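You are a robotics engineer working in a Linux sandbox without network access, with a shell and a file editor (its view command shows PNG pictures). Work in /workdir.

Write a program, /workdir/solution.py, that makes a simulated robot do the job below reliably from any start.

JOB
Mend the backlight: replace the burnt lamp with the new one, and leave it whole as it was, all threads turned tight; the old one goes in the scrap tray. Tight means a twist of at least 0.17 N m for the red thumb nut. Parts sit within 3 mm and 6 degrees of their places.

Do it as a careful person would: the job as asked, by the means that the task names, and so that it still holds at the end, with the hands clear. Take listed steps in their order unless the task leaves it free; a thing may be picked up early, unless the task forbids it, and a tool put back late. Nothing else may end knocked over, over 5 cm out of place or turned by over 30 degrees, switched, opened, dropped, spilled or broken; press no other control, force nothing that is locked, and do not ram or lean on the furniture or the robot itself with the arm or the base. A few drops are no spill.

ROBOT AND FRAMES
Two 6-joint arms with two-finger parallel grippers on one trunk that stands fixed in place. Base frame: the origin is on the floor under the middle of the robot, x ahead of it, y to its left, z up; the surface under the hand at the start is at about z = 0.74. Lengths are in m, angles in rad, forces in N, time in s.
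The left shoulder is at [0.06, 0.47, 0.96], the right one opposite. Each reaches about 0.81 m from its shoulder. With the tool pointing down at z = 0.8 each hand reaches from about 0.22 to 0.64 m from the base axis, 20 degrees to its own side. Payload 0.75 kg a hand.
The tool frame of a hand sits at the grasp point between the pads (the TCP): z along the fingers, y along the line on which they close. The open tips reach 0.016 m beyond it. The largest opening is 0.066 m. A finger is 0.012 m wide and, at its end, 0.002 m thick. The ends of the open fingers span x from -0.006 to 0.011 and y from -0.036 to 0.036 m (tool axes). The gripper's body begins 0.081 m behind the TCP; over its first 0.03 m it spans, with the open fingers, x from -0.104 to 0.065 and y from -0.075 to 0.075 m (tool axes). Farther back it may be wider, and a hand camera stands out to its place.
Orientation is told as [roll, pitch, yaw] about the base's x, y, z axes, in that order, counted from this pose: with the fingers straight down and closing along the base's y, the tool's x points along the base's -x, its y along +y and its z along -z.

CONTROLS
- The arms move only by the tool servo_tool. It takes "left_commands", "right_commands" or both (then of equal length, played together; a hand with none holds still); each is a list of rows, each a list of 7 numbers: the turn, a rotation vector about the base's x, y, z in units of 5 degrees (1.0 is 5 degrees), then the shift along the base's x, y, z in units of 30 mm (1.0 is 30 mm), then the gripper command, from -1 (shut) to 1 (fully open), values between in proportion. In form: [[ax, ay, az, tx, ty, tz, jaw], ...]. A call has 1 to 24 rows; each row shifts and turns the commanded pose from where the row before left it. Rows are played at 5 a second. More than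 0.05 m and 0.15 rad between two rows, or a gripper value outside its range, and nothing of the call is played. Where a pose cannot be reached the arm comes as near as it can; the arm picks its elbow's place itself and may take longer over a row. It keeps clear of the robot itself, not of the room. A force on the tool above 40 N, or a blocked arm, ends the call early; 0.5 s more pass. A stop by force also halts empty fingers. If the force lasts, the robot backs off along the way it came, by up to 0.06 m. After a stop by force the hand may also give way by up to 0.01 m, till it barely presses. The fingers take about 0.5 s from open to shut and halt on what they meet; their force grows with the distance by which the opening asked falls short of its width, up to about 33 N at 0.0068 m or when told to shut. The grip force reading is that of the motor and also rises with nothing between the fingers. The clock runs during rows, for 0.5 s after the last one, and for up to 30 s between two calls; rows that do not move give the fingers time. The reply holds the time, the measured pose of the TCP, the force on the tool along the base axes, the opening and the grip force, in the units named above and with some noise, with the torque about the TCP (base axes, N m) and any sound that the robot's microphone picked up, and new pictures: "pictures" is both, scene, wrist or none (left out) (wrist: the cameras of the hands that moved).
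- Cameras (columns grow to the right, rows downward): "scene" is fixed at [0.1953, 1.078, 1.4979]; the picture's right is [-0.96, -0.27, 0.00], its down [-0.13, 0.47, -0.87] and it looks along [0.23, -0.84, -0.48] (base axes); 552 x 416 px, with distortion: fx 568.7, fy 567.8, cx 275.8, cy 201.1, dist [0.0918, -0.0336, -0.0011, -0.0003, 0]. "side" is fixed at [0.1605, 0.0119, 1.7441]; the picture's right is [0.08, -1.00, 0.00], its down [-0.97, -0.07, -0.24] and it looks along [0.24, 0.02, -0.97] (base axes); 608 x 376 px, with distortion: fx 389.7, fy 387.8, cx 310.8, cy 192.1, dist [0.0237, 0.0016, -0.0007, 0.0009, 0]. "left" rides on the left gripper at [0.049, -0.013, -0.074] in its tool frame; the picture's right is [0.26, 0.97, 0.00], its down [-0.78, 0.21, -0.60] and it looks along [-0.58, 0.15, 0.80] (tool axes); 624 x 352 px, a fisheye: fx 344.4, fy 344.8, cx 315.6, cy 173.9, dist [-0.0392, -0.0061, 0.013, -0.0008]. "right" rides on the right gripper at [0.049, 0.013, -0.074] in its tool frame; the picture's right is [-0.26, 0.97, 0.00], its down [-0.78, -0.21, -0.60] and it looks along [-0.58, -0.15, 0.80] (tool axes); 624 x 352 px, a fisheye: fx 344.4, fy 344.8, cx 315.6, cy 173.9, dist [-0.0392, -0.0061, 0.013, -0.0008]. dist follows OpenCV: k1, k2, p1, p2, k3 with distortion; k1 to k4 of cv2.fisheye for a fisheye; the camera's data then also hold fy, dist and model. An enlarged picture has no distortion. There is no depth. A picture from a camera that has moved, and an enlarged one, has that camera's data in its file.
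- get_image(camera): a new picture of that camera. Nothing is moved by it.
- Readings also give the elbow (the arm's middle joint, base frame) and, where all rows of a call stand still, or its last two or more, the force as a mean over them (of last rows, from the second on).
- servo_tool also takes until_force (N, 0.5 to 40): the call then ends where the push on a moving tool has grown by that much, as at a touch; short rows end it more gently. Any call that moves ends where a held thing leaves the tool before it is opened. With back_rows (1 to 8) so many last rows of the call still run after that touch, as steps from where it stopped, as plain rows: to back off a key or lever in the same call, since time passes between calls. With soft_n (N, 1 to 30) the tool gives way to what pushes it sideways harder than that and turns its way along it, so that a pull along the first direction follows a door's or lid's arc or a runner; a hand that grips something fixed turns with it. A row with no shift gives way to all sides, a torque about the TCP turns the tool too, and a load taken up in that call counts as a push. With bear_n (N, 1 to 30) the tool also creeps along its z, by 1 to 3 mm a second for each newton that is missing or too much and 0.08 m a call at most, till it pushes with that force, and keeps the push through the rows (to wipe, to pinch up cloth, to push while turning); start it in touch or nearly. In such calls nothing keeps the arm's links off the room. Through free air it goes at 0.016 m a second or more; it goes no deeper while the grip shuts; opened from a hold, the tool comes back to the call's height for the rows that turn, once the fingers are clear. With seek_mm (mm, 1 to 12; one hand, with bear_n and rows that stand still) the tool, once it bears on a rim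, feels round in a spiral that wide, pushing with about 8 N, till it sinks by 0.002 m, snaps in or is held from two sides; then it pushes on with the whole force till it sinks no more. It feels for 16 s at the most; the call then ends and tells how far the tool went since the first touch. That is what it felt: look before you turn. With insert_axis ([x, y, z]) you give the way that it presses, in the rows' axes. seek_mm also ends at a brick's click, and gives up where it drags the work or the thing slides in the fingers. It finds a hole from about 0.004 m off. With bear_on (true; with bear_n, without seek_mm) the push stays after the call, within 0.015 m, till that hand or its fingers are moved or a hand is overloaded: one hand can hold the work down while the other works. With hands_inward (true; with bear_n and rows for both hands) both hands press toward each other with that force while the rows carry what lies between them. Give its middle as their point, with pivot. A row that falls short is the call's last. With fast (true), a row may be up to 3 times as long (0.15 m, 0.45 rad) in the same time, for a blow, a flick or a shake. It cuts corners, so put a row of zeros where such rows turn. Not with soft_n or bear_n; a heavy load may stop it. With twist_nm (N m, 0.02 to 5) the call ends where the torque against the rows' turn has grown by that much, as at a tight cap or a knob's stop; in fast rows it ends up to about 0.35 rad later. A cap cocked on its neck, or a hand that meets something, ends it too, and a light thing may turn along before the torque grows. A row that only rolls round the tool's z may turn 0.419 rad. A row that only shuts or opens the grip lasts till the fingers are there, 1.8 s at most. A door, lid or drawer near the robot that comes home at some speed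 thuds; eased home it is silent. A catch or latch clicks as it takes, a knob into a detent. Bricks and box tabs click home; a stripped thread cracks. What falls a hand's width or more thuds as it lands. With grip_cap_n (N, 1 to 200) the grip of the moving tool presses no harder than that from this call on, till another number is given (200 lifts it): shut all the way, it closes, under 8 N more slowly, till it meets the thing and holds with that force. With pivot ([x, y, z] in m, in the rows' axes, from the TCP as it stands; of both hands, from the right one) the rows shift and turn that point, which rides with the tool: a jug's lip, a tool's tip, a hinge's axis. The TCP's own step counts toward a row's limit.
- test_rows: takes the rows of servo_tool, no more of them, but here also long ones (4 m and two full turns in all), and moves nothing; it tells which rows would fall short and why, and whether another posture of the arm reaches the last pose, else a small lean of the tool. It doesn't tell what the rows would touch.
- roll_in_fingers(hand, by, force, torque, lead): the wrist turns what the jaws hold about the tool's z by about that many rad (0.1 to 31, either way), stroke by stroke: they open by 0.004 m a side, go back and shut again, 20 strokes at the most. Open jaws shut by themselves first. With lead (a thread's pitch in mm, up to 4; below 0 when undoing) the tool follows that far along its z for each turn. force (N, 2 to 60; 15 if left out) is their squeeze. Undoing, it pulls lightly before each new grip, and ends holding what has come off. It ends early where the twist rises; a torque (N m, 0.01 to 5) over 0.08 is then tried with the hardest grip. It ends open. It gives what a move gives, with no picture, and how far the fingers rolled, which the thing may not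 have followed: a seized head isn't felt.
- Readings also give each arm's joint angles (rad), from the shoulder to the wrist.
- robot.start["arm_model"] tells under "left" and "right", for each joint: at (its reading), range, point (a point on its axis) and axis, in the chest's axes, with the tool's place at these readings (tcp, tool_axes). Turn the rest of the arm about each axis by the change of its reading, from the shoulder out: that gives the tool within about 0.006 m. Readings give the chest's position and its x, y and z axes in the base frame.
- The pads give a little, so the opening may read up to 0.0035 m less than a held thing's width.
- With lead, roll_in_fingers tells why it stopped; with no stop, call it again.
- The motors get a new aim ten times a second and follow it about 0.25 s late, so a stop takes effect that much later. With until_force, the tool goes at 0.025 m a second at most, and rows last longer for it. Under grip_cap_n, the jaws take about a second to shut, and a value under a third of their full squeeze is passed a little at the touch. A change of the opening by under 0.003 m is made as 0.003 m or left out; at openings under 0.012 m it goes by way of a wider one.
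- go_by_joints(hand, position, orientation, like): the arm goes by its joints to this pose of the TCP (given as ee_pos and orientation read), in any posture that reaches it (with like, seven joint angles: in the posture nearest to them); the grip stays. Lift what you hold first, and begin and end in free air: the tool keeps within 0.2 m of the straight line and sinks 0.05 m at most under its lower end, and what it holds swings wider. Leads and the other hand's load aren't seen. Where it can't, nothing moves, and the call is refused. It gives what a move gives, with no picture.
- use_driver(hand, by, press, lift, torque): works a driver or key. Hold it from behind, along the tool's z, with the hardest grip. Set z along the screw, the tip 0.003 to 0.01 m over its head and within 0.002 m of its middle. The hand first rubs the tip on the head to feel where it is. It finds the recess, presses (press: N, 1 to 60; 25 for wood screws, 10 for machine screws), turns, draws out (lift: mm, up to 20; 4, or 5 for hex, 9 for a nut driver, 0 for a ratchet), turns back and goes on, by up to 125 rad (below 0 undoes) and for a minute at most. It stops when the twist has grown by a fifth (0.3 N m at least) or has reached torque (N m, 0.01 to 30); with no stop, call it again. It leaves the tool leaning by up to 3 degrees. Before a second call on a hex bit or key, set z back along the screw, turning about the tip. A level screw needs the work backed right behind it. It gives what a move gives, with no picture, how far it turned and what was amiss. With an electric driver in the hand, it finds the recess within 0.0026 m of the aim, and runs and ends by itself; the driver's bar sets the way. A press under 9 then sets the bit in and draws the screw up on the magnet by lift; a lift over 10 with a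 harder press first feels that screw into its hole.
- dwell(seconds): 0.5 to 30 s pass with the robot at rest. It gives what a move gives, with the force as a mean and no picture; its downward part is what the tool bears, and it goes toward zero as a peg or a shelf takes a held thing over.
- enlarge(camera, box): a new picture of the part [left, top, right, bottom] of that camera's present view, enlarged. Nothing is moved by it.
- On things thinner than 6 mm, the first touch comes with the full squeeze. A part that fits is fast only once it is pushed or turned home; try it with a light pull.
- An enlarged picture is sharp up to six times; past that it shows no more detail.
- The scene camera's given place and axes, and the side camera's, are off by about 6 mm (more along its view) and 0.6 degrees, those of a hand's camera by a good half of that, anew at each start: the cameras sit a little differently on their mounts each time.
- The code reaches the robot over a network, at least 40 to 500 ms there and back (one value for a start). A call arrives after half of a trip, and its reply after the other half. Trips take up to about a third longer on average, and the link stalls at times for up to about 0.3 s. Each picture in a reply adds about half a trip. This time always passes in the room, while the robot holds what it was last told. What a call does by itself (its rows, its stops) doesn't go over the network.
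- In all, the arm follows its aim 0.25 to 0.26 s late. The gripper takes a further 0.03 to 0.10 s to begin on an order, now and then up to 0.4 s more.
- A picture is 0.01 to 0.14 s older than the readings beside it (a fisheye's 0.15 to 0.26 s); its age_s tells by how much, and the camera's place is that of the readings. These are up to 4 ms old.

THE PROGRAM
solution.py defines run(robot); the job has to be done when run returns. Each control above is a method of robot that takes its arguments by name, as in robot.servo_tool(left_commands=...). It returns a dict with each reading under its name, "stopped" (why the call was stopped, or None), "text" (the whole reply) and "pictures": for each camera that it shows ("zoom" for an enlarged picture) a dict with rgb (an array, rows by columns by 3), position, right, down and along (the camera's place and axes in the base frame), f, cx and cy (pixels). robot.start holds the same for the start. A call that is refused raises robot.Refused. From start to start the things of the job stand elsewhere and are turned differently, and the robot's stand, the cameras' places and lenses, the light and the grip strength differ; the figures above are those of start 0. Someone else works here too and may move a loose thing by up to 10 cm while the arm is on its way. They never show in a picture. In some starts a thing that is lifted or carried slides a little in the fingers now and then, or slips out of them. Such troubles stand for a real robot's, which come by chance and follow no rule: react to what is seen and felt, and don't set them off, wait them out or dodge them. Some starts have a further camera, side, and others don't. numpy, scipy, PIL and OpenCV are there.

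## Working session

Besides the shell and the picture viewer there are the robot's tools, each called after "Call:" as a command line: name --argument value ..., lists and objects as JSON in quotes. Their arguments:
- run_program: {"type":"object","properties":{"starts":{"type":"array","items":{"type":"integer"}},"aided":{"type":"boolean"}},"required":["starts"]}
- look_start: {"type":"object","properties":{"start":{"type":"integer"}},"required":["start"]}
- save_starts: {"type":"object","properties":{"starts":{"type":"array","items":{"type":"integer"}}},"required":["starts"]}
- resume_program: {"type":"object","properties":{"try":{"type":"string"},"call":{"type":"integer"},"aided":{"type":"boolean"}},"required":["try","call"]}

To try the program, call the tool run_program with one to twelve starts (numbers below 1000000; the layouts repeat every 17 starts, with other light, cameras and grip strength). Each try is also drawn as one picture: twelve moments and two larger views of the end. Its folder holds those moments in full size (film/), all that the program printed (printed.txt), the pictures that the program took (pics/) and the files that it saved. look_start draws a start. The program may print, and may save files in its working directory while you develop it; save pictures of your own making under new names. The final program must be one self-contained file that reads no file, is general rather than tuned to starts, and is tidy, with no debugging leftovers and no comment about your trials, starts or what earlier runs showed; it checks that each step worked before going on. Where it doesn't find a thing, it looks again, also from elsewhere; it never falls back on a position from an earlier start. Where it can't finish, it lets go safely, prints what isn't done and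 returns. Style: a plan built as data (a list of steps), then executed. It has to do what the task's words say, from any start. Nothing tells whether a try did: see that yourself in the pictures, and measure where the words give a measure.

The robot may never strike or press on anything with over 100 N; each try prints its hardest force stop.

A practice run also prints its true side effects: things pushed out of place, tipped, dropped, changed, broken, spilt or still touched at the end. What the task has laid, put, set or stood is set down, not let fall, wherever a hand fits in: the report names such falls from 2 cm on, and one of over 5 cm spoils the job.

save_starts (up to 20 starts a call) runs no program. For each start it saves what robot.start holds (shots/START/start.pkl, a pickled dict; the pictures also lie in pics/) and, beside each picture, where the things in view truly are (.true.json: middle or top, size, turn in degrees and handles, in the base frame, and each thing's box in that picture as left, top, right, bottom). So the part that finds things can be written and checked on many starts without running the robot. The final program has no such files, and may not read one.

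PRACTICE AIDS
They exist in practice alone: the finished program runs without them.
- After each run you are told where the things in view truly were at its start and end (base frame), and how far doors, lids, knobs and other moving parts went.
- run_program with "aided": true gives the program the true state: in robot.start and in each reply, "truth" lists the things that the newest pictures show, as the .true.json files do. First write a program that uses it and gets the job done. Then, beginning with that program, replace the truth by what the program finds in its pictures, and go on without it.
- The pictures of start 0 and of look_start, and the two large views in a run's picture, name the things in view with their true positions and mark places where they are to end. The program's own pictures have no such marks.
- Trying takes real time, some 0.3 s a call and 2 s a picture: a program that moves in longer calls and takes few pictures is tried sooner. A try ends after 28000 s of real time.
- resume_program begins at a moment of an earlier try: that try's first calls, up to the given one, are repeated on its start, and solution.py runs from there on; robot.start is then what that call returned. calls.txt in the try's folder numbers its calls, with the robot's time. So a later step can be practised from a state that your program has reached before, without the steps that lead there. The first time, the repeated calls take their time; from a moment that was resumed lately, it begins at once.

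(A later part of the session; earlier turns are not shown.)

```bash
cd /workdir; cat dev/p5_job.py
```

```text
# ---------------------------------------------------------------- the job

CRUISE, HOVER = BOARD + 0.125, 0.05  # the TCP's height between places; how far it stops over a thing to look
FINGERTIPS = DOWN @ shift(-PAD, 0, -TIP)  # the tool, from an upright frame between its fingertips
LOOKOUTS = [(0.43, -0.10), (0.43, 0.22), (0.43, -0.28), (0.43, 0.02), (0.52, 0.12), (0.52, -0.14),
            (0.43, 0.40), (0.33, 0.10), (0.33, -0.15), (0.52, 0.34)]
FLOORS = [BOARD, BOARD + 0.025, BOARD + 0.06]  # about where a fallen part may lie
STUDIES = [(0.28, 0.0, 0.0), (0.22, -0.8, 0.0), (0.22, 1.4, 0.15), (0.20, 0.3, -0.15)]  # distance, yaw, pitch
THREAD, SWING = 0.006, 2.8  # how far a nut rises till it is free; the wrist's roll to either side
TIGHT = 0.28  # N m as read: the 0.17 asked for, the wrist's friction and a margin


class Job:
    def __init__(self, robot):
        self.left, self.right = Arm(robot, "left"), Arm(robot, "right")
        self.base = Thing("backlight", whole_outline, brown, BASE, PILE_TOP, 0.024, patch=PLATE)
        self.rails = Thing("rails", rails_outline, wooden, RAILS, RAIL_TOP, patch=(RAILS[0], 0.005), offsets=(-RAILS[1], RAILS[1]))
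        self.tray = Thing("scrap tray", tray_outline, yellow, TRAY, TRAY_TOP)
        self.new = Thing("new lamp", new_outline, bright, LAMP, LAMP_TOP, seat=shift(z=BASE_TOP))
        self.burnt = Thing("burnt lamp", burnt_outline, brown, LAMP, LAMP_TOP, seat=shift(z=BASE_TOP))
        self.pile = Thing("pile of frames", pile_outline, brown, PLATE, PILE, 0.005, seat=shift(z=BASE_TOP))
        self.near_nut, self.far_nut = (Thing("thumb nut", nut_outline, red, NUT, NUT_TOP, 0.0045, seat=shift(x, 0, PILE_TOP))
                                       for x in (-STUD, STUD))
        self.dress_base(True)
        self.rails.blocks = [(shift(y=y), (RAILS[0], 0.004), RAIL_TOP) for y in self.rails.offsets]
        self.tray.blocks = framed(TRAY, np.subtract(TRAY, 0.004), TRAY_FLOOR, TRAY_TOP)
        self.pile.blocks = framed(PLATE, WINDOW, PILE - 0.012, PILE)
        self.burnt.share = 0.55
        self.things = [self.base, self.rails, self.tray, self.new, self.burnt, self.pile, self.near_nut, self.far_nut]
        for part in (self.burnt, self.near_nut, self.far_nut):
            part.mounted = True
        self.active, self.home, self.home_errors, self.work, self.shelf = None, None, None, None, None
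        self.reserved, self.blocked = [], []  # bodies for places to be kept free, and for places found taken

    # -- what lies where

    def loose(self, apart_from=None):
        held = (self.left.held, self.right.held, apart_from)
        return [t for t in self.things if t.place is not None and not (t.mounted or t.lost or t in held)]

    def place_of(self, thing):
        return self.base.place @ thing.seat if thing.mounted else thing.place

    def bodies(self, apart_from=None):
        return [body for thing in self.loose(apart_from) for body in thing.bodies(thing.place)] + self.blocked

    def board(self):
        """An upright frame at the board's middle, its y toward the rails."""
        rails = self.rails.level() @ turn(z=np.pi * (np.cos(yaw_of(self.rails.place)) < 0))
        return level(np.r_[apply(rails, (0, BOARD_SHIFT, 0))[:2], BOARD], yaw_of(rails))

    def spot(self, thing, cost, yaws=(0, np.pi / 4, np.pi / 2, -np.pi / 4), bodies=None, ample=0.025):
        """The place on the board that best joins room for the thing with a low cost."""
        board, best = self.board(), (np.inf, None)
        grid = np.dstack(np.meshgrid(np.arange(-0.15, 0.071, 0.005), np.arange(-0.33, 0.331, 0.005))).reshape(-1, 2)
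        points = grid @ board[:2, :2].T + board[:2, 3]
        bodies = self.bodies(thing) + self.reserved if bodies is None else bodies
        for yaw in yaws:
            margin = (BOARD_HALF - np.abs(grid) - np.abs(rotmat((0, 0, yaw - yaw_of(board)))[:2, :2]) @ thing.half).min(1)
            space = np.minimum(room(thing, points, yaw, bodies), margin + 0.01)
            score = cost(points) - 6 * np.minimum(space, ample) - 20 * np.minimum(space, 0.008)
            if score.min() < best[0]:
                best = score.min(), level(np.r_[points[score.argmin()], BOARD], yaw)
        return best[1]

    @staticmethod
    def strain(arm, points, limit):
        """A cost for points that lie farther from the shoulder than the limit, or too near it."""
        reach = np.linalg.norm(points - arm.points[1][:2] - arm.errors[6:8], axis=1)
        return 8 * np.maximum(reach - limit, 0) + 8 * np.maximum(0.3 - reach, 0)

    def spot_near(self, thing, place, arm):
        return self.spot(thing, lambda points: np.linalg.norm(points - place[:2, 3], axis=1) / 3 + self.strain(arm, points, 0.53))

    def spot_between(self, thing, bodies):
        """A place that both hands reach."""
        return self.spot(thing, lambda points: sum(self.strain(arm, points, 0.562) for arm in (self.left, self.right)),
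                         bodies=bodies)

    # -- looking

    def use(self, arm):
        """Gets the other arm out of the way."""
        other = self.right if arm is self.left else self.left
        if self.active is not arm:
            self.park(other)
            self.active = arm
        if arm.adrift:
            arm.rise(CRUISE + 0.03)
            arm.wake(arm.q)
        return arm

    def park(self, arm):
        side = np.sign(arm.points[1][1])
        goal = shift(0.31, side * 0.30, 1.06) @ DOWN
        if arm.adrift and arm.tool[2, 3] > CRUISE:
            arm.wake(arm.posture(goal))
        else:
            arm.travel(goal, CRUISE, 0.2)

    def nearer(self, point):
        return min((self.left, self.right), key=lambda arm: arm.reach(point))

    def find(self, thing):
        """Looks for the thing from one lookout after another, first round its last place."""
        lookouts = [(np.r_[point, BOARD], 0.0) for point in LOOKOUTS]
        if thing.place is not None:
            lookouts.sort(key=lambda lookout: norm(lookout[0] - thing.place[:3, 3]))
            lookouts[:0] = [(np.r_[thing.place[:2, 3], BOARD], yaw) for yaw in (0.0, 1.6, -2.4)]
        elif thing is self.rails:
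            lookouts.sort(key=lambda lookout: abs(lookout[0][1] - self.base.place[1, 3] - 0.2))
        fallen = thing.lost and thing.seat is not None
        thing.askew = fallen and not thing.round
        for point, yaw in lookouts:
            view = self.view_of(self.nearer(point), point, 0.3 if fallen else 0.42, yaw)
            places = [] if view is None else thing.search(view, FLOORS, 0.012) if fallen else thing.search(view, [BOARD], 0.002)
            if any((self.confirm_fallen if fallen else self.confirm)(thing, place) for place in places):
                return
        raise Failed("the %s is nowhere to be seen" % thing.name)

    def view_of(self, arm, point, distance, yaw, pitch=0.0, box=BOX_WIDE):
        """A picture of the point from that side, or None where the hand cannot get there."""
        goal = arm.overlook(point, distance, yaw, pitch)
        if goal is None:
            return None
        self.use(arm).travel(goal, CRUISE + 0.02, 0.2)
        if not arm.knows_seat and distance < 0.3:
            arm.learn_seat()
        return arm.look(box)

    def close_view(self, thing, place, yaw):
        arm = self.left if thing is self.base else self.nearer(place[:3, 3])
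        distance = 0.36 if thing is self.rails else max(0.12 + 1.5 * thing.half[0], 0.2)
        return self.view_of(arm, place[:3, 3], distance, arm.heading(place[:3, 3]) + yaw)

    def confirm(self, thing, place):
        """Takes a closer look at what seems to be the thing, standing free on the board."""
        view = None if any(other.covers(place) for other in self.loose(thing)) else self.close_view(thing, place, 0.0)
        fit = view and thing.fit(view, thing.fit(view, place, 0.012, 0.006).place, 0.002)
        if fit is None or not fit.good(thing.share):
            return False
        thing.take_place(fit.place)
        return True

    def confirm_fallen(self, thing, place):
        """Looks at a part from two sides, since it may lie on anything and at a slant."""
        doubt, seen = spread(0.008, 0.015, 0.15 * thing.askew, 0.08 * thing.askew), []
        for view in filter(None, (self.close_view(thing, place, yaw) for yaw in (0.0, 2.2, -2.2, 1.1, -1.1))):
            fit = view.fit(thing.outline, view.fit(thing.outline, place, doubt, thing.rough).place, doubt / 4, thing.rough)
            seen.append(fit.good(thing.share))
            if seen[-1]:
                back, place = adjoint(inv(fit.seen)), fit.place
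                doubt = back @ fit.left @ back.T + spread(0.001, 0.001, 0.02 * thing.askew, 0.01 * thing.askew)
            if sum(seen) == 2 or seen == [False, False]:
                break
        twins = [self.place_of(other) for other in self.things if other.name == thing.name and not other.lost]
        if not any(seen) or any(norm((twin - place)[:2, 3]) < 0.012 for twin in twins):
            return False
        thing.take_place(place)
        thing.askew = thing.askew and tilt_of(place) > 0.06
        if not thing.askew and place[2, 3] < BOARD + 0.003:
            thing.place = thing.level(BOARD)
        return True

    def sight(self, arm, thing, doubt=0.003, view=None):
        """Fits the thing where it should be; it counts as lost if it is not there."""
        view = view or arm.look()
        fit = thing.fit(view, thing.place, doubt, 0.0003 if thing.round else 0.002)
        if not fit.good(0.8):
            fit = thing.fit(view, thing.fit(view, thing.place, 0.01, 0.003).place, 0.002)
        if not fit.good(thing.share - 0.08):
            thing.lost = True
            raise Failed("the %s is not where it was" % thing.name)
        thing.take_place(fit.place)
        return view

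    def study(self, arm, thing, studies, doubt=0.0):
        """Calibrates the arm by looking at a thing that stands level on the board."""
        thing.place = thing.level(BOARD)
        point = apply(thing.place, (0, 0, thing.top / 2))
        for distance, yaw, pitch in studies:
            view = self.view_of(arm, point, distance, arm.heading(point) + yaw, pitch, BOX_NEAR)
            if view is not None:
                fit = view.fit(thing.outline, thing.place, spread(doubt, 0, 0, 5 * doubt))
                if not fit.good(0.65, 40):
                    thing.lost = True
                    arm.loosen()
                    raise Failed("the %s is not where it was" % thing.name)
                arm.learn(view.slopes, fit)

    # -- gripping and carrying

    def tool_for(self, arm, thing, place, hold, bend=0.55):
        """The tool's pose that puts the held thing there with little roll of the wrist, or None."""
        goals = [(place @ turn(z=spin) @ inv(hold)) for spin in thing.spins]
        rolls = [(abs(q[5] - arm.q[5]) + abs(q[5]) / 2, n) for n, q in enumerate(arm.posture(goal, bend) for goal in goals) if q is not None]
        return goals[min(rolls)[1]] if rolls else None

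    def grip_room(self, thing, grip):
        place, tips = thing.stance(), thing.stance() @ grip @ inv(FINGERTIPS)
        bodies = [] if thing.mounted else self.bodies(thing)
        return finger_room(thing, tips[None, :2, 3], yaw_of(tips), bodies, place[2, 3])[0]

    def choose_grip(self, arm, thing, goal):
        """The most upright hold that reaches the thing and the goal, as the tool's pose in the thing's frame."""
        for lean in (0, 0.09, 0.18, 0.27):
            options = []
            for x, spin in itertools.product(thing.holds, thing.spins):
                grip = shift(x, 0, thing.grip + 0.006 * lean) @ turn(z=spin) @ turn(y=-lean) @ FINGERTIPS
                q = arm.posture(thing.stance() @ grip, 0.85)
                if q is not None and self.tool_for(arm, thing, goal, inv(grip), 0.85) is not None:
                    space = min(self.grip_room(thing, grip), 0.0 if thing.half == LAMP else 0.015)
                    options.append((abs(q[5]) - 300 * space + 15 * abs(x), len(options), grip))
            if options:
                return min(options)[2]
        raise OutOfReach("the %s is out of the %s hand's reach" % (thing.name, arm.side))

    def headroom(self, arm, goal):
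        """A height for the TCP that clears all things near its way to the goal."""
        way = np.linspace(arm.tool[:2, 3], goal[:2, 3], 20)
        tops = [top for body, half, top in self.bodies() if gaps(way, 0, (0, 0), body, half).min() < 0.1]
        return max(tops, default=BOARD) + 0.042

    def locate(self, arm, thing, doubt):
        if thing.mounted:
            self.sight(arm, self.base, doubt)
            thing.place = self.base.place @ thing.seat
        else:
            self.sight(arm, thing, doubt)

    def hover(self, arm, thing, grip):
        self.use(arm).travel(shift(z=thing.top + HOVER) @ thing.stance() @ grip, CRUISE)
        self.locate(arm, thing, 0.005)

    def grip(self, arm, thing, grip):
        """Comes down on the thing in two stages, looking at it from each, and shuts the fingers."""
        self.hover(arm, thing, grip)
        arm.jaws(2 * (thing.half[1] + SPARE + np.clip(self.grip_room(thing, grip), -SPARE / 2, 0)))
        arm.glide(arm.nearest(shift(z=thing.top - thing.grip + 0.012) @ thing.stance() @ grip), 0.06)
        self.locate(arm, thing, 0.002)
        goal = thing.stance() @ grip
        arm.settle(arm.nearest(shift(z=arm.tool[2, 3] - goal[2, 3]) @ goal), 0.002, 0.01, 5)
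        arm.glide(goal, 0.04)
        arm.settle(goal, 0.001, tries=6)
        self.shut(arm, thing, grip)

    def shut(self, arm, thing, grip):
        arm.relax()
        arm.jaws(0.0)
        if abs(arm.width - 2 * min(thing.half[1], PLATE[1]) + 0.001) > 0.004:
            raise Failed("the fingers missed the %s" % thing.name)
        along = (inv(arm.tool) @ thing.place)[:3, 3] - inv(grip)[:3, 3]
        arm.held, arm.hold = thing, pose(along * [1, 0, 1]) @ inv(grip)

    def lift(self, arm, height):
        thing, before = arm.held, arm.hold[2, 3]
        thing.mounted = thing.askew = False
        if thing is self.pile:
            self.dress_base(False)
        arm.glide(arm.nearest(shift(z=height) @ arm.tool), 0.025 if height < 0.02 else 0.04)
        self.check_hold(arm)
        if arm.hold[2, 3] > before + 0.007:
            raise Failed("the %s has sunk in the fingers" % thing.name)

    def check_hold(self, arm, share=0.5):
        """Sees that the thing is still in the fingers, and how it sits there."""
        view = arm.look(BOX_WIDE)
        if arm.empty() or arm.in_hand(view).share < share:
            raise Failed("the %s has slipped" % arm.held.name)
        return view

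    def release(self, arm):
        thing = arm.held
        thing.place, arm.held = arm.tool @ arm.hold, None
        arm.relax()
        arm.jaws(2 * (thing.half[1] + SPARE))
        arm.glide(arm.nearest(shift(z=thing.top + HOVER) @ arm.tool), 0.05)

    def carry(self, arm, place, height):
< truncated lines 282-354 >
...def lay_lamp_ready(self):
        way = [body for t in (0, 0.33, 0.67) for body in self.base.bodies(pose(t * (self.work - self.home)[:3, 3]) @ self.home)]
        place = self.spot(self.new, lambda points: np.linalg.norm(points - self.work[:2, 3], axis=1) / 3 + self.strain(
            self.left, points, 0.5), bodies=self.bodies(self.new) + self.reserved + way)
        self.bring(self.new, place, self.left)
        self.set_down(self.left, place)

    def slide_backlight(self, goal, within):
        arm = self.left
        for allowed in (within, within, 1.5 * within, 0.01):
            miss = gap(self.base.level(), goal)
            if norm(miss[:2]) < allowed and abs(miss[5]) < 10 * allowed:
                return
            self.grip(arm, self.base, self.choose_grip(arm, self.base, goal))
            arm.shove(shift(z=self.base.place[2, 3] - goal[2, 3]) @ goal @ inv(arm.hold))
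            self.release(arm)
            self.sight(arm, self.base, 0.004)
        raise Failed("the backlight does not stay where it is put")

    def draw_near(self):
        self.slide_backlight(self.work, 0.006)
        self.left.loosen()
        self.study(self.left, self.base, STUDIES[1:])

    def push_back(self):
        self.left.errors = self.home_errors
        self.slide_backlight(self.home, 0.002)

    def nut_height(self, nut, guess, view=None):
        """Sights the backlight and the nut on it; tells how far the nut stands over the frame."""
        view = self.sight(self.left, self.base, 0.002, view)
        view.doubt = spread(1e-5, 1e-5, 1e-5, 1e-5)
        fit = nut.fit(view, self.base.place @ nut.seat @ shift(z=guess), 0.0002)
        if not fit.good(0.6):
            raise Failed("the thumb nut is not to be seen on its stud")
        return (inv(self.base.place @ nut.seat) @ fit.place)[2, 3]

    def round_nut(self, nut, height):
        """The tool's pose, as it is rolled now, with its axis on the stud and the fingers round the nut."""
        point = apply(self.base.place @ nut.seat, (0, 0, height + nut.grip + TIP))
        return level(point, yaw_of(self.left.tool @ DOWN)) @ DOWN

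    def straddle(self, nut, roll):
        arm, point = self.use(self.left), apply(self.base.place @ nut.seat, (0, 0, 0.055))
        arm.travel(level(point, arm.heading(point) + roll) @ DOWN, CRUISE)
        arm.jaws(2 * (NUT[1] + SPARE))
        height = self.nut_height(nut, THREAD / 2)
        arm.settle(self.round_nut(nut, height + 0.02), 0.0015, 0.004)
        arm.glide(self.round_nut(nut, height), 0.04)
        return self.nut_height(nut, height)

    def pinch(self, nut, height):
        self.left.settle(self.round_nut(nut, height), 0.001)
        self.left.jaws(0.0)
        if abs(self.left.width - 2 * NUT[1] + 0.001) > 0.0025:
            raise Failed("the fingers missed the thumb nut")

    def stroke(self, nut, height, roll):
        """Turns the nut by one swing of the wrist and swings back; tells the nut's new height."""
        arm = self.left
        self.pinch(nut, height)
        arm.roll(roll)
        arm.jaws(2 * (NUT[1] + SPARE))
        arm.roll(-roll)
        return self.nut_height(nut, height + 0.0003 * roll)

    def take_off_nut(self, nut):
        arm = self.left
        if nut.mounted:
            height = self.straddle(nut, -SWING)
            heights = [height]
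            while sum(height > THREAD - 0.001 for height in heights) < 3:
                if len(heights) > 14:
                    raise Failed("the thumb nut does not come off")
                heights.append(self.stroke(nut, heights[-1], SWING))
            nut.place = level(apply(self.base.place @ nut.seat, (0, 0, THREAD)), yaw_of(arm.tool @ DOWN))
            grip = shift(z=nut.grip) @ FINGERTIPS
            arm.settle(nut.place @ grip, 0.0008)
            self.shut(arm, nut, grip)
            self.lift(arm, 0.015)
        else:
            self.bring(nut, self.spot_near(nut, nut.place, arm), arm)
        self.set_down(arm, self.spot_near(nut, nut.place, arm))

    def dress_base(self, whole):
        """Sets how the base looks and what of it is in a hand's way, with its frames or without."""
        base, self.pile.mounted = self.base, whole
        base.outline, base.colour, base.patch, base.top = (
            (whole_outline, brown, PLATE, PILE_TOP) if whole else (base_edges, dark, BASE, BASE_TOP))
        stud = (NUT, PILE_TOP + THREAD + NUT_TOP) if whole else ((0.003, 0.003), STUD_TOP)
        base.blocks = [(shift(), BASE, BASE_TOP), (shift(-STUD), *stud), (shift(STUD), *stud)]
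        base.blocks += framed(PLATE, WINDOW, PILE_TOP - 0.012, PILE_TOP) if whole else []

    def take_off_pile(self):
        if self.pile.mounted:
            self.pick(self.left, self.pile, self.shelf)
            self.set_down(self.left, self.shelf)

    def scrap_lamp(self):
        arm = self.nearer(self.tray.place[:3, 3])
        self.bring(self.burnt, self.tray.level(BOARD + TRAY_FLOOR), arm)
        self.carry(arm, self.tray.level(BOARD), 0.07)
        self.sight(arm, self.tray, 0.005, self.check_hold(arm))
        self.set_down(arm, self.tray.level(BOARD + TRAY_FLOOR))
        if not self.tray.covers(self.burnt.place):
            raise Failed("the burnt lamp is not in the tray")

    def seat_goal(self, arm, height):
        """The tool's pose that has the held part so high over its seat."""
        return self.tool_for(arm, arm.held, self.base.place @ arm.held.seat @ shift(z=height), arm.hold, 0.42)

    def over_seat(self, arm):
        """The held part's pose from its seat; the pile hides the base, so for it the readings must do."""
        if arm.held is not self.pile:
            self.sight(arm, self.base, 0.002)
        return inv(self.base.place @ arm.held.seat) @ arm.tool @ arm.hold

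    def dip(self, arm, tips, hover, aside=(0, 0, 0)):
        """Lines the held part up over pins whose tips stand so high above its seat, and lowers it on them."""
        thing = arm.held
        for _ in range(2):
            view = self.check_hold(arm)
            if thing is not self.pile:
                self.sight(arm, self.base, 0.002, view)
            goal = self.seat_goal(arm, tips) @ pose(aside)
            arm.aim(goal, hover)
        arm.dip(goal[2, 3] - (0.009 if thing is self.pile else 0.007))

    def thread_on(self, arm, tips):
        """Gets the held part started on its pins; after a miss it tries a little to each side."""
        enough = tips - (0.0045 if arm.held is self.pile else 0.003)
        sheared = [(2, 0), (-2, 0), (3, 0), (-3, 0)] if arm.held is self.pile else []
        for x, y in [(0, 0), (0, 0), (1, 0), (-1, 0), (0, 1), (0, -1)] + sheared:
            self.dip(arm, tips, 0.005, (0.0015 * x, 0.0015 * y, 0))
            height = self.over_seat(arm)[2, 3]
            if height < enough - 0.0005:
                return
            if arm.held.round and height > tips + 0.001:
                self.gauge_nut(arm)
            arm.wiggle()
            if self.over_seat(arm)[2, 3] < enough:
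                return
            arm.glide(shift(z=0.007) @ arm.tool, 0.03)
        raise Failed("the %s does not go on" % arm.held.name)

    def fit_lamp(self):
        arm, lamp = self.left, self.new
        self.bring(lamp, self.base.place @ lamp.seat, arm)
        self.carry(arm, self.base.place @ lamp.seat, 0.075)
        self.sight(arm, self.base, 0.003, self.check_hold(arm))
        self.carry(arm, self.base.place @ lamp.seat, 0.014)
        self.thread_on(arm, PIN_TOP - BASE_TOP)
        arm.press(self.seat_goal(arm, 0.0), 0.003)
        self.release(arm)
        self.sight(arm, lamp, 0.002, self.sight(arm, self.base))
        lamp.mounted = self.seated(lamp, 0.002)
        if not lamp.mounted:
            raise Failed("the new lamp does not sit on its pins")

    def seated(self, part, within):
        miss = inv(self.base.place @ part.seat) @ part.place
        return norm(miss[:3, 3]) < within and abs(wrap(yaw_of(miss), np.pi)) < 0.04

    def refit_pile(self):
        arm, pile, tips = self.use(self.left), self.pile, STUD_TOP - BASE_TOP
        if not pile.mounted:
            seat = self.base.place @ pile.seat
            grip = self.choose_grip(arm, pile, seat)
            arm.travel(shift(z=tips + 0.005) @ self.tool_for(arm, pile, seat, inv(grip)), CRUISE)
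            self.sight(arm, self.base, 0.002)
            self.pick(arm, pile, seat)
            self.lower_on_studs(arm)

    def lower_on_studs(self, arm):
        """Threads the held pile on. A layer that catches on the studs' tips is gripped and lined up anew."""
        pile, tips = self.pile, STUD_TOP - BASE_TOP
        self.carry(arm, self.base.place @ pile.seat, tips + 0.016)
        self.thread_on(arm, tips)
        for layer in LAYERS:
            arm.press(self.seat_goal(arm, tips - layer - 0.007), 0.0)
            self.check_hold(arm)
            if self.over_seat(arm)[2, 3] > tips - layer - 0.003:
                self.grip_higher(arm)
                self.thread_on(arm, tips - layer)
        arm.press(self.seat_goal(arm, 0.006), 0.0)
        arm.press(self.seat_goal(arm, 0.0), 0.003)
        self.release(arm)
        self.sight(arm, pile, 0.002)
        if not self.seated(pile, 0.004):
            raise Failed("the frames do not sit on the studs")
        self.dress_base(True)
        self.sight(arm, self.base)

    def grip_higher(self, arm):
        """Lets the layers that are on the studs slide down, and takes those that rest on the tips."""
        place, goal = arm.tool @ arm.hold, arm.tool
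        goal[2, 3] = self.base.place[2, 3] + STUD_TOP + TIP + 0.002
        arm.relax()
        arm.jaws(2 * PLATE[1] + 0.003)
        arm.glide(goal, 0.03)
        arm.jaws(0.0)
        arm.hold = inv(arm.tool) @ place
        arm.glide(shift(z=0.006) @ arm.tool, 0.03)

    def gauge_nut(self, arm):
        """While the held nut rests on its stud's tip, the picture tells how deep it sits in the fingers."""
        view, seat = self.sight(arm, self.base, 0.002), self.base.place @ arm.held.seat
        rest = inv(seat) @ arm.tool @ arm.hold
        rest[2, 3], view.doubt = STUD_TOP - PILE_TOP, spread(1e-5, 1e-5, 1e-5, 1e-5)
        fit = arm.held.fit(view, seat @ rest, 0.003, 1e-5)
        if fit.good(0.6):
            arm.hold = pose((inv(arm.tool) @ fit.place)[:3, 3], arm.hold)

    def put_on_nut(self, nut):
        arm, tip = self.left, STUD_TOP - PILE_TOP
        self.bring(nut, self.base.place @ nut.seat, arm)
        self.carry(arm, self.base.place @ nut.seat, tip + 0.014)
        self.dip(arm, tip, 0.008, (0, 0.007, 0))
        self.gauge_nut(arm)
        arm.glide(shift(z=0.006) @ arm.tool, 0.03)
        self.thread_on(arm, tip)
        self.release(arm)
        if abs(self.nut_height(nut, THREAD) - THREAD) > 0.002:
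            raise Failed("the thumb nut does not sit on its stud")
        nut.mounted = True

    def tighten(self, nut):
        arm, height = self.left, self.straddle(nut, SWING)
        for number in range(14):
            if height > 0.002:
                height = self.stroke(nut, height, -SWING)
                continue
            self.pinch(nut, height)
            tight = arm.wind(-SWING, TIGHT - 0.015 * max(number - 9, 0))
            arm.relax()
            arm.jaws(2 * (NUT[1] + SPARE))
            if tight:
                return arm.rise(CRUISE)
            arm.roll(SWING)
            height = self.nut_height(nut, height)
        raise Failed("the thumb nut does not get tight")

    def clear_hands(self):
        for arm in (self.left, self.right):
            arm.jaws(OPEN)
            self.park(arm)

    # -- troubles

    def put_back_pile(self, arm):
        """Layers that slipped out lie straight below, so the rest goes down there too."""
        place = arm.tool @ arm.hold
        if self.base.covers(place):
            self.lower_on_studs(arm)
        else:
            self.set_down(arm, level(np.r_[place[:2, 3], self.pile.place[2, 3]], yaw_of(place))
                          if self.pile.covers(place) else self.shelf)

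    def let_go(self):
        """Sets down what a hand holds, frees the hands and lifts them."""
        for arm in (self.left, self.right):
            thing = arm.held
            if thing is not None and arm.empty():
                thing.place, thing.lost, arm.held = arm.tool @ arm.hold, True, None
            elif thing is self.base:
                self.release(arm)
            elif thing is self.pile:
                self.put_back_pile(self.use(arm))
            elif thing is not None:
                self.set_down(self.use(arm), self.spot_near(thing, arm.tool, arm))
            if arm.tool[2, 3] < CRUISE:
                arm.jaws(min(arm.width + 2 * SPARE, OPEN))
                arm.rise(CRUISE, 0.05)
            arm.jaws(OPEN)

    def recover(self):
        self.let_go()
        for thing in self.things:
            if thing.lost:
                self.find(thing)
        if not self.pile.mounted and self.seated(self.pile, 0.004):
            self.dress_base(True)
        elif not self.pile.mounted and (self.pile.askew or not -0.004 < self.pile.place[2, 3] - BOARD < RAIL_TOP + 0.004):
            raise Failed("the frames have fallen apart")

    def attempt(self, what, step, names):
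        """Does a step; after a trouble it puts things in order and tries the step again."""
        for number in range(6):
            try:
                if number:
                    self.recover()
                step(self, *(getattr(self, name) for name in names))
                return True
            except Exception as trouble:
                print("%s: %s" % (what, trouble))
        return False


PLAN = [
    ("find the backlight", Job.find_backlight),
    ("calibrate the arms", Job.calibrate),
    ("find the other things", Job.find_the_rest),
    ("lay out the work", Job.lay_out),
    ("lay the new lamp ready", Job.lay_lamp_ready),
    ("draw the backlight within easy reach", Job.draw_near),
    ("take off the near thumb nut", Job.take_off_nut, "near_nut"),
    ("take off the far thumb nut", Job.take_off_nut, "far_nut"),
    ("lift the frames off the studs", Job.take_off_pile),
    ("put the burnt lamp in the scrap tray", Job.scrap_lamp),
    ("set the new lamp on its pins", Job.fit_lamp),
    ("put the frames back on the studs", Job.refit_pile),
    ("put the near thumb nut on its stud", Job.put_on_nut, "near_nut"),
    ("screw it down tight", Job.tighten, "near_nut"),
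    ("put the far thumb nut on its stud", Job.put_on_nut, "far_nut"),
    ("screw it down tight", Job.tighten, "far_nut"),
    ("slide the backlight back to its place", Job.push_back),
    ("clear the hands", Job.clear_hands),
]


def run(robot):
    job = Job(robot)
    for number, (what, step, *names) in enumerate(PLAN):
        if not job.attempt(what, step, names):
            job.attempt("let go", Job.let_go, ())
            print("Not done:", "; ".join(entry[0] for entry in PLAN[number:]))
            return
    print("The backlight is mended.")
```

```bash
cd /workdir; sed -n 278,358p dev/p5_job.py; cat dev/dbg.py dev/dbg2.py dev/drop.py dev/e24.py
```

```text
        arm.jaws(2 * (thing.half[1] + SPARE))
        arm.glide(arm.nearest(shift(z=thing.top + HOVER) @ arm.tool), 0.05)

    def carry(self, arm, place, height):
        """Takes the held thing to that height over the place."""
        goal = self.tool_for(arm, arm.held, place, arm.hold)
        if goal is None:
            raise Failed("the %s hand cannot take the %s there" % (arm.side, arm.held.name))
        arm.travel(shift(z=height) @ goal, self.headroom(arm, goal), 0.1)

    def set_down(self, arm, place):
        thing = arm.held
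        self.carry(arm, place, 0.015)
        self.check_hold(arm, 0.0)
        if arm.press(self.tool_for(arm, thing, place, arm.hold, 0.42), 0.004) > 0.009 and thing is not self.pile:
            self.blocked.append((place, thing.half, place[2, 3] + thing.top))
            raise Failed("something lies under the %s" % thing.name)
        self.release(arm)
        thing.place[2, 3] = place[2, 3]
        self.sight(arm, thing)

    def bring(self, thing, place, arm):
        """Has this arm pick the thing up for the place; the other hands it over where it must."""
        try:
            self.pick(arm, thing, place)
        except OutOfReach:
            other, between = self.right if arm is self.left else self.left, self.spot_between(thing, self.bodies(thing))
            self.pick(other, thing, between)
            self.set_down(other, between)
            self.pick(arm, thing, place)

    def pick(self, arm, thing, goal):
        thing.place = self.place_of(thing)
        self.grip(arm, thing, self.choose_grip(arm, thing, goal))
        self.lift(arm, BOARD + STUD_TOP + 0.017 - thing.place[2, 3] if thing is self.pile else 0.015)

    # -- the steps

    def find_backlight(self):
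        for arm in (self.left, self.right):
            self.park(arm)
        if self.base.place is None:
            self.find(self.base)
        self.base.place = self.base.place @ turn(z=np.pi * (self.base.place[1, 0] > 0))

    def calibrate(self):
        self.study(self.left, self.base, STUDIES)
        self.study(self.right, self.base, STUDIES[:2])
        if not (self.left.knows_seat and self.right.knows_seat):
            raise Failed("the fingers are not to be made out")

    def find_the_rest(self):
        for thing in (self.tray, self.new, self.rails):
            if thing.place is None:
                self.find(thing)
                if thing is self.tray and self.nearer(thing.place[:3, 3]) is self.right:
                    self.study(self.right, self.tray, STUDIES[1:3], 0.01)

    def lay_out(self):
        """Chooses where the backlight is worked on and where its frames rest meanwhile."""
        self.hover(self.left, self.base, self.choose_grip(self.left, self.base, self.base.place))
        self.home, self.home_errors, yaw = self.base.level(), self.left.errors, yaw_of(self.base.place)
        ends = [self.home[:2, 0] * x for x in (-STUD, STUD)]
        fixed = [body for thing in (self.rails, self.tray) for body in thing.bodies(thing.place)]
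        self.work = self.spot(self.base, lambda points: np.linalg.norm(points - self.home[:2, 3], axis=1) / 2 + sum(
            self.strain(self.left, points + end, 0.53) for end in ends), [yaw], fixed, 0.015)
        self.reserved = self.base.bodies(self.work)
        rails, far = self.board() @ shift(y=-BOARD_SHIFT, z=RAIL_TOP), np.arange(-0.11, 0.101, 0.005)
        places = [rails @ shift(x, y) @ turn(z=-np.pi / 2) for x in far for y in (0, 0.008, 0.016)]
        points = np.array([place[:2, 3] for place in places])
        space = room(self.pile, points, yaw_of(places[0]), self.reserved)
        cost = np.linalg.norm(points - self.work[:2, 3], axis=1) + self.strain(self.left, points, 0.52)
        self.shelf = places[(cost - 6 * np.minimum(space, 0.025)).argmin()]
        between = self.spot_between(self.burnt, fixed + self.reserved)
        self.reserved = self.reserved + self.pile.bodies(self.shelf) + self.burnt.bodies(between)

    def lay_lamp_ready(self):
        way = [body for t in (0, 0.33, 0.67) for body in self.base.bodies(pose(t * (self.work - self.home)[:3, 3]) @ self.home)]
        place = self.spot(self.new, lambda points: np.linalg.norm(points - self.work[:2, 3], axis=1) / 3 + self.strain(
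            self.left, points, 0.5), bodies=self.bodies(self.new) + self.reserved + way)
        self.bring(self.new, place, self.left)

import pickle
np.set_printoptions(precision=4, suppress=True, linewidth=200)
LOG=[]
def mm(v): return (np.asarray(v)*1000).round(1).tolist()
def dg(v): return np.degrees(v).round(2).tolist()
def draw(fit,name):
    im=fit.view.rgb[...,::-1].astype(np.uint8).copy(); im[fit.view.free==0,0]=90
    if hasattr(fit,'hits') and len(fit.hits)==len(fit.uv):
        for u,g in zip(fit.uv,fit.hits): cv2.circle(im,tuple(int(round(x)) for x in u),1,(0,255,0) if g else (0,0,255),-1)
    cv2.imwrite(name+'.png',im)
def keep(view,name,**k):
    cv2.imwrite(name+'.png',view.rgb[...,::-1].astype(np.uint8)); LOG.append(dict(name=name,f=view.f,c=view.centre,camera=view.camera,doubt=view.doubt,**k))
def dump(): pickle.dump(LOG,open('log.pkl','wb'))
def brief(r):
    return ' | '.join(l for l in r['text'].split('\n') if not any(l.startswith(k) for k in ('chest','left_elbow','right_elbow')) and 'joints allow' not in l and 'joint angles' not in l and not l.startswith(OTHER[0]))
OTHER=['right_']
def state(arms): return repr({a.side:(a.errors.tolist(),a.doubt.tolist(),a.opening) for a in arms})
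def at(p,yaw=0,roll=0,pitch=0): return pose(p)@turn(z=np.radians(yaw))@turn(y=np.radians(pitch))@turn(x=np.radians(roll))@DOWN
class Spy:
    def __init__(s,robot,n=0): s.r=robot; s.start=robot.start; s.Refused=robot.Refused; s.calls=[]; s.n=n
    def __getattr__(s,n):
        def f(**k):
            r=getattr(s.r,n)(**k); s.n+=1; s.calls.append((n,k,{a:b for a,b in r.items() if a!='pictures'})); return r
        return f
    def dump(s): pickle.dump(({a:b for a,b in s.start.items() if a!='pictures'},s.calls),open('calls.pkl','wb'))
    def truth(s):
        return {t['name']+str(i):t['centre']+[t['yaw'],t['tilt']] for i,t in enumerate(s.calls[-1][2].get('truth',[])) if 'centre' in t and 'tilt' in t}
def save(robot,tag,arms,**more):
    A={a.side:{k:(v if k!='reply' else {x:y for x,y in v.items() if x!='pictures'}) for k,v in a.__dict__.items() if k!='robot'} for a in arms}
    pickle.dump(dict(n=robot.n,arms=A,**more),open('state_%s.pkl'%tag,'wb')); print('saved',tag,'at call',robot.n)
def restore(robot):
    import base64
    S=pickle.loads(base64.b64decode(STATE)); robot=Spy(robot,S['n']); arms=[]
    for side in ('left','right'):
        a=Arm.__new__(Arm); a.__dict__.update(S['arms'][side]); a.robot=robot; arms.append(a)
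    return robot,arms[0],arms[1],S

# ---- development harness
import traceback,base64,sys
STATE=None; STOP_AT=None; VERBOSE=1; TRIES=3
FITS=[]
_Fit_init=Fit.__init__
def _fi(s,view,outline,*a,**k):
    _Fit_init(s,view,outline,*a,**k); FITS.append(s); del FITS[:-6]
Fit.__init__=_fi
def P(T): return '(%.1f %.1f %.1f|%.1f t%.1f)'%(*(T[:3,3]*1000),np.degrees(yaw_of(T)),np.degrees(tilt_of(T)))
_sight=Job.sight
def _s(s,arm,thing,*a,**k):
    try: return _sight(s,arm,thing,*a,**k)
    finally:
        if VERBOSE>1 or FITS[-1].share<0.8: print('   #%d sight'%arm.robot.n,arm.side[0],thing.name,P(thing.place),round(FITS[-1].share,2),FITS[-1].count)
        if FITS[-1].share<0.8: draw(FITS[-1],'low_%d'%arm.robot.n)
Job.sight=_s
_ih=Arm.in_hand
def _i(s,view):
    h=s.hold; f=_ih(s,view)
    if VERBOSE>1 or f.share<0.7 or norm(untwist(inv(h)@s.hold)[:3])>0.0015: print('   #%d in hand'%s.robot.n,s.held.name,mm(untwist(inv(h)@s.hold)[:3]),dg(untwist(inv(h)@s.hold)[3:]),round(f.share,2),f.count,'w',s.width)
    if f.share<0.7: draw(f,'hand_%d'%s.robot.n)
    return f
Arm.in_hand=_i
_look=Arm.look
def _l(s,*a,**k):
    v=_look(s,*a,**k); LOG.append(dict(name='pics/%03d_zoom'%s.robot.n,n=s.robot.n,side=s.side,f=v.f,c=v.centre,camera=v.camera,doubt=v.doubt,seat=s.seat,width=s.width,hold=s.hold,held=s.held and s.held.name)); return v
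Arm.look=_l
_nh=Job.nut_height
def _n(s,*a):
    global VERBOSE
    V=VERBOSE; VERBOSE=min(V,1)
    try: h=_nh(s,*a)
    finally: VERBOSE=V
    if V: print('h%.1f'%(h*1000),end=' ')
    return h
Job.nut_height=_n
_pr=Arm.press
def _p(s,goal,beyond):
    m=gap(s.tool,goal); r=_pr(s,goal,beyond)
    if VERBOSE>1 or VERBOSE and abs(r)>0.0025: print('   #%d press'%s.robot.n,s.held.name,'from',mm(m[:3]),'to',mm(gap(s.tool,goal)[:3]),dg(gap(s.tool,goal)[3:]),'F',s.force)
    return r
Arm.press=_p
def pack(job):
    names={id(t):k for k,t in job.__dict__.items() if isinstance(t,(Thing,Arm)) and k!='active'}
    def conv(v):
        if id(v) in names: return ('@obj',names[id(v)])
        if callable(v): return ('@fn',v.__name__)
        if isinstance(v,dict) and 'pictures' in v: return {x:y for x,y in v.items() if x not in('pictures','truth')}
        return v
    S={k:{a:conv(b) for a,b in t.__dict__.items() if a!='robot'} for k,t in job.__dict__.items() if isinstance(t,(Thing,Arm)) and k!='active'}
    S['job']={a:conv(b) for a,b in job.__dict__.items() if a not in S and a!='things'}
    return S
def unpack(job,S):
    def conv(v):
        if isinstance(v,tuple) and len(v)==2 and isinstance(v[0],str): return getattr(job,v[1]) if v[0]=='@obj' else globals()[v[1]]
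        return v
    for k,d in S.items():
        o=job if k=='job' else getattr(job,k)
        for a,b in d.items():
            if isinstance(o,Thing) and a in ('grip','spins','rough','blocks','share'): continue
            setattr(o,a,conv(b))
    job.dress_base(job.pile.mounted); job.reserved=[(a,b,c+BOARD*(c<0.5)) for a,b,c in job.reserved]
def truth(robot,*names):
    for c in robot.calls[::-1]:
        if c[2].get('truth'): return [(t['name'][:9],t['centre'],t.get('yaw'),t.get('tilt')) for t in c[2]['truth'] if 'centre' in t and any(n in t['name'] for n in names)]
def snap(job,tag,step):
    pickle.dump(dict(n=job.left.robot.n,step=step,S=pack(job),start={a:b for a,b in job.left.robot.start.items() if a not in('pictures','truth','text')}),open('state_%s.pkl'%tag,'wb'))
def run(robot):
    first=0
    if STATE:
        D=pickle.loads(base64.b64decode(STATE)); robot=Spy(robot,D['n']); robot.start=D['start']
        job=Job(robot); unpack(job,D['S']); first=D['step']
    else: robot=Spy(robot); job=Job(robot)
    try:
        if 'experiment' in globals(): return experiment(job)
        for number,(what,step,*names) in list(enumerate(PLAN))[first:STOP_AT]:
            snap(job,number,number); print('== %d #%d %s'%(number,robot.n,what))
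            for k in range(TRIES):
                try:
                    if k: job.recover()
                    step(job,*(getattr(job,n) for n in names)); break
                except Exception as e:
                    print('  !! #%d'%robot.n,repr(e)[:300],'at',[(f.name,f.lineno) for f in traceback.extract_tb(sys.exc_info()[2])][1:])
                    say('!! step',number,'#%d'%robot.n,str(e)[:110])
                    if FITS: draw(FITS[-1],'fail_%d'%robot.n)
            else: say('GAVE UP'); job.let_go(); return
            if step is Job.lay_out: print('   home',P(job.home),'work',P(job.work),'shelf',P(job.shelf),'new',P(job.new.place),'tray',P(job.tray.place),'rails',P(job.rails.place))
        snap(job,'end',number+1); say('done #%d'%robot.n)
    finally: dump(); robot.dump()
_wind=Arm.wind
def _w(s,end,tw):
    q=s.command[5]; r=_wind(s,end,tw)
    if VERBOSE: print('wind %.1f>%.2f %s tz%.2f lag%.3f'%(q,s.command[5],r,s.twist,s.q[5]-s.command[5]))
    return r
Arm.wind=_w
_os=Job.over_seat
def _os2(s,arm):
    r=_os(s,arm)
    if VERBOSE: print('   #%d over seat'%arm.robot.n,mm(r[:3,3]),'hold',mm(arm.hold[:3,3]))
    return r
Job.over_seat=_os2
import builtins
OUT=open('log.txt','w'); say=builtins.print
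def print(*a,**k): say(*a,**k,file=OUT); OUT.flush()

def tru(robot,name,near=None):
    for c in robot.calls[::-1]:
        T=[t for t in c[2].get('truth',[]) if name in t['name'] and 'centre' in t]
        if T:
            t=min(T,key=lambda t: 0 if near is None else norm(np.array(t['centre'][:2])-near[:2]))
            return (t['centre'],t.get('yaw'),t.get('tilt'))
def drop(job,thing,place,height,tag):
    """carry the thing over the place, let it fall, and recover"""
    arm=job.left; robot=arm.robot; n=robot.n
    for k in range(3):
        try:
            if k: job.recover()
            job.bring(thing,place,arm); break
        except (Failed,robot.Refused) as e:
            say('   pick failed #%d'%robot.n,str(e)[:80]); draw(FITS[-1],'fail_%d'%robot.n)
    else: return False
    job.carry(arm,place,height); arm.jaws(arm.width+0.012); arm.jaws(0.0); n1=robot.n
    try: job.recover()
    except Failed as e: say(tag,'NOT FOUND #%d-%d'%(n1,robot.n),tru(robot,thing.name[-9:],place[:3,3])); return False
    c=thing.place@shift(z=thing.top/2)
    say(tag,'#%d %d-%d'%(n,n1,robot.n),'found',P(c),thing.askew,'true',tru(robot,thing.name[-9:],c[:3,3]))
    return True
def experiment(job):
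    B=job.base.level(); R=job.rails.level(BOARD); S=job.pile.level(BOARD); N=job.near_nut; L=job.new
    for thing,tag,place,h in ((N,'nut board',B@shift(-0.1,-0.1),0.09),(N,'nut base',B@shift(0.02,-0.03),0.08),(N,'nut window',S@shift(0.03,0.0),0.08),(N,'nut frame end',S@shift(0.066,0.003),0.075),
        (N,'nut rails',R@shift(-0.1,0.02),0.05),
        (L,'lamp base edge',B@shift(0.0,-0.045)@turn(z=0.3),0.06),(L,'lamp rail',R@shift(-0.11,-0.04),0.05),(L,'lamp pile',S@shift(0.01,0.005)@turn(z=0.6),0.08),(L,'lamp window',S,0.08)):
        if not drop(job,thing,place,h,tag): break
    job.lay_lamp_ready(); say('ready',job.left.robot.n)
```

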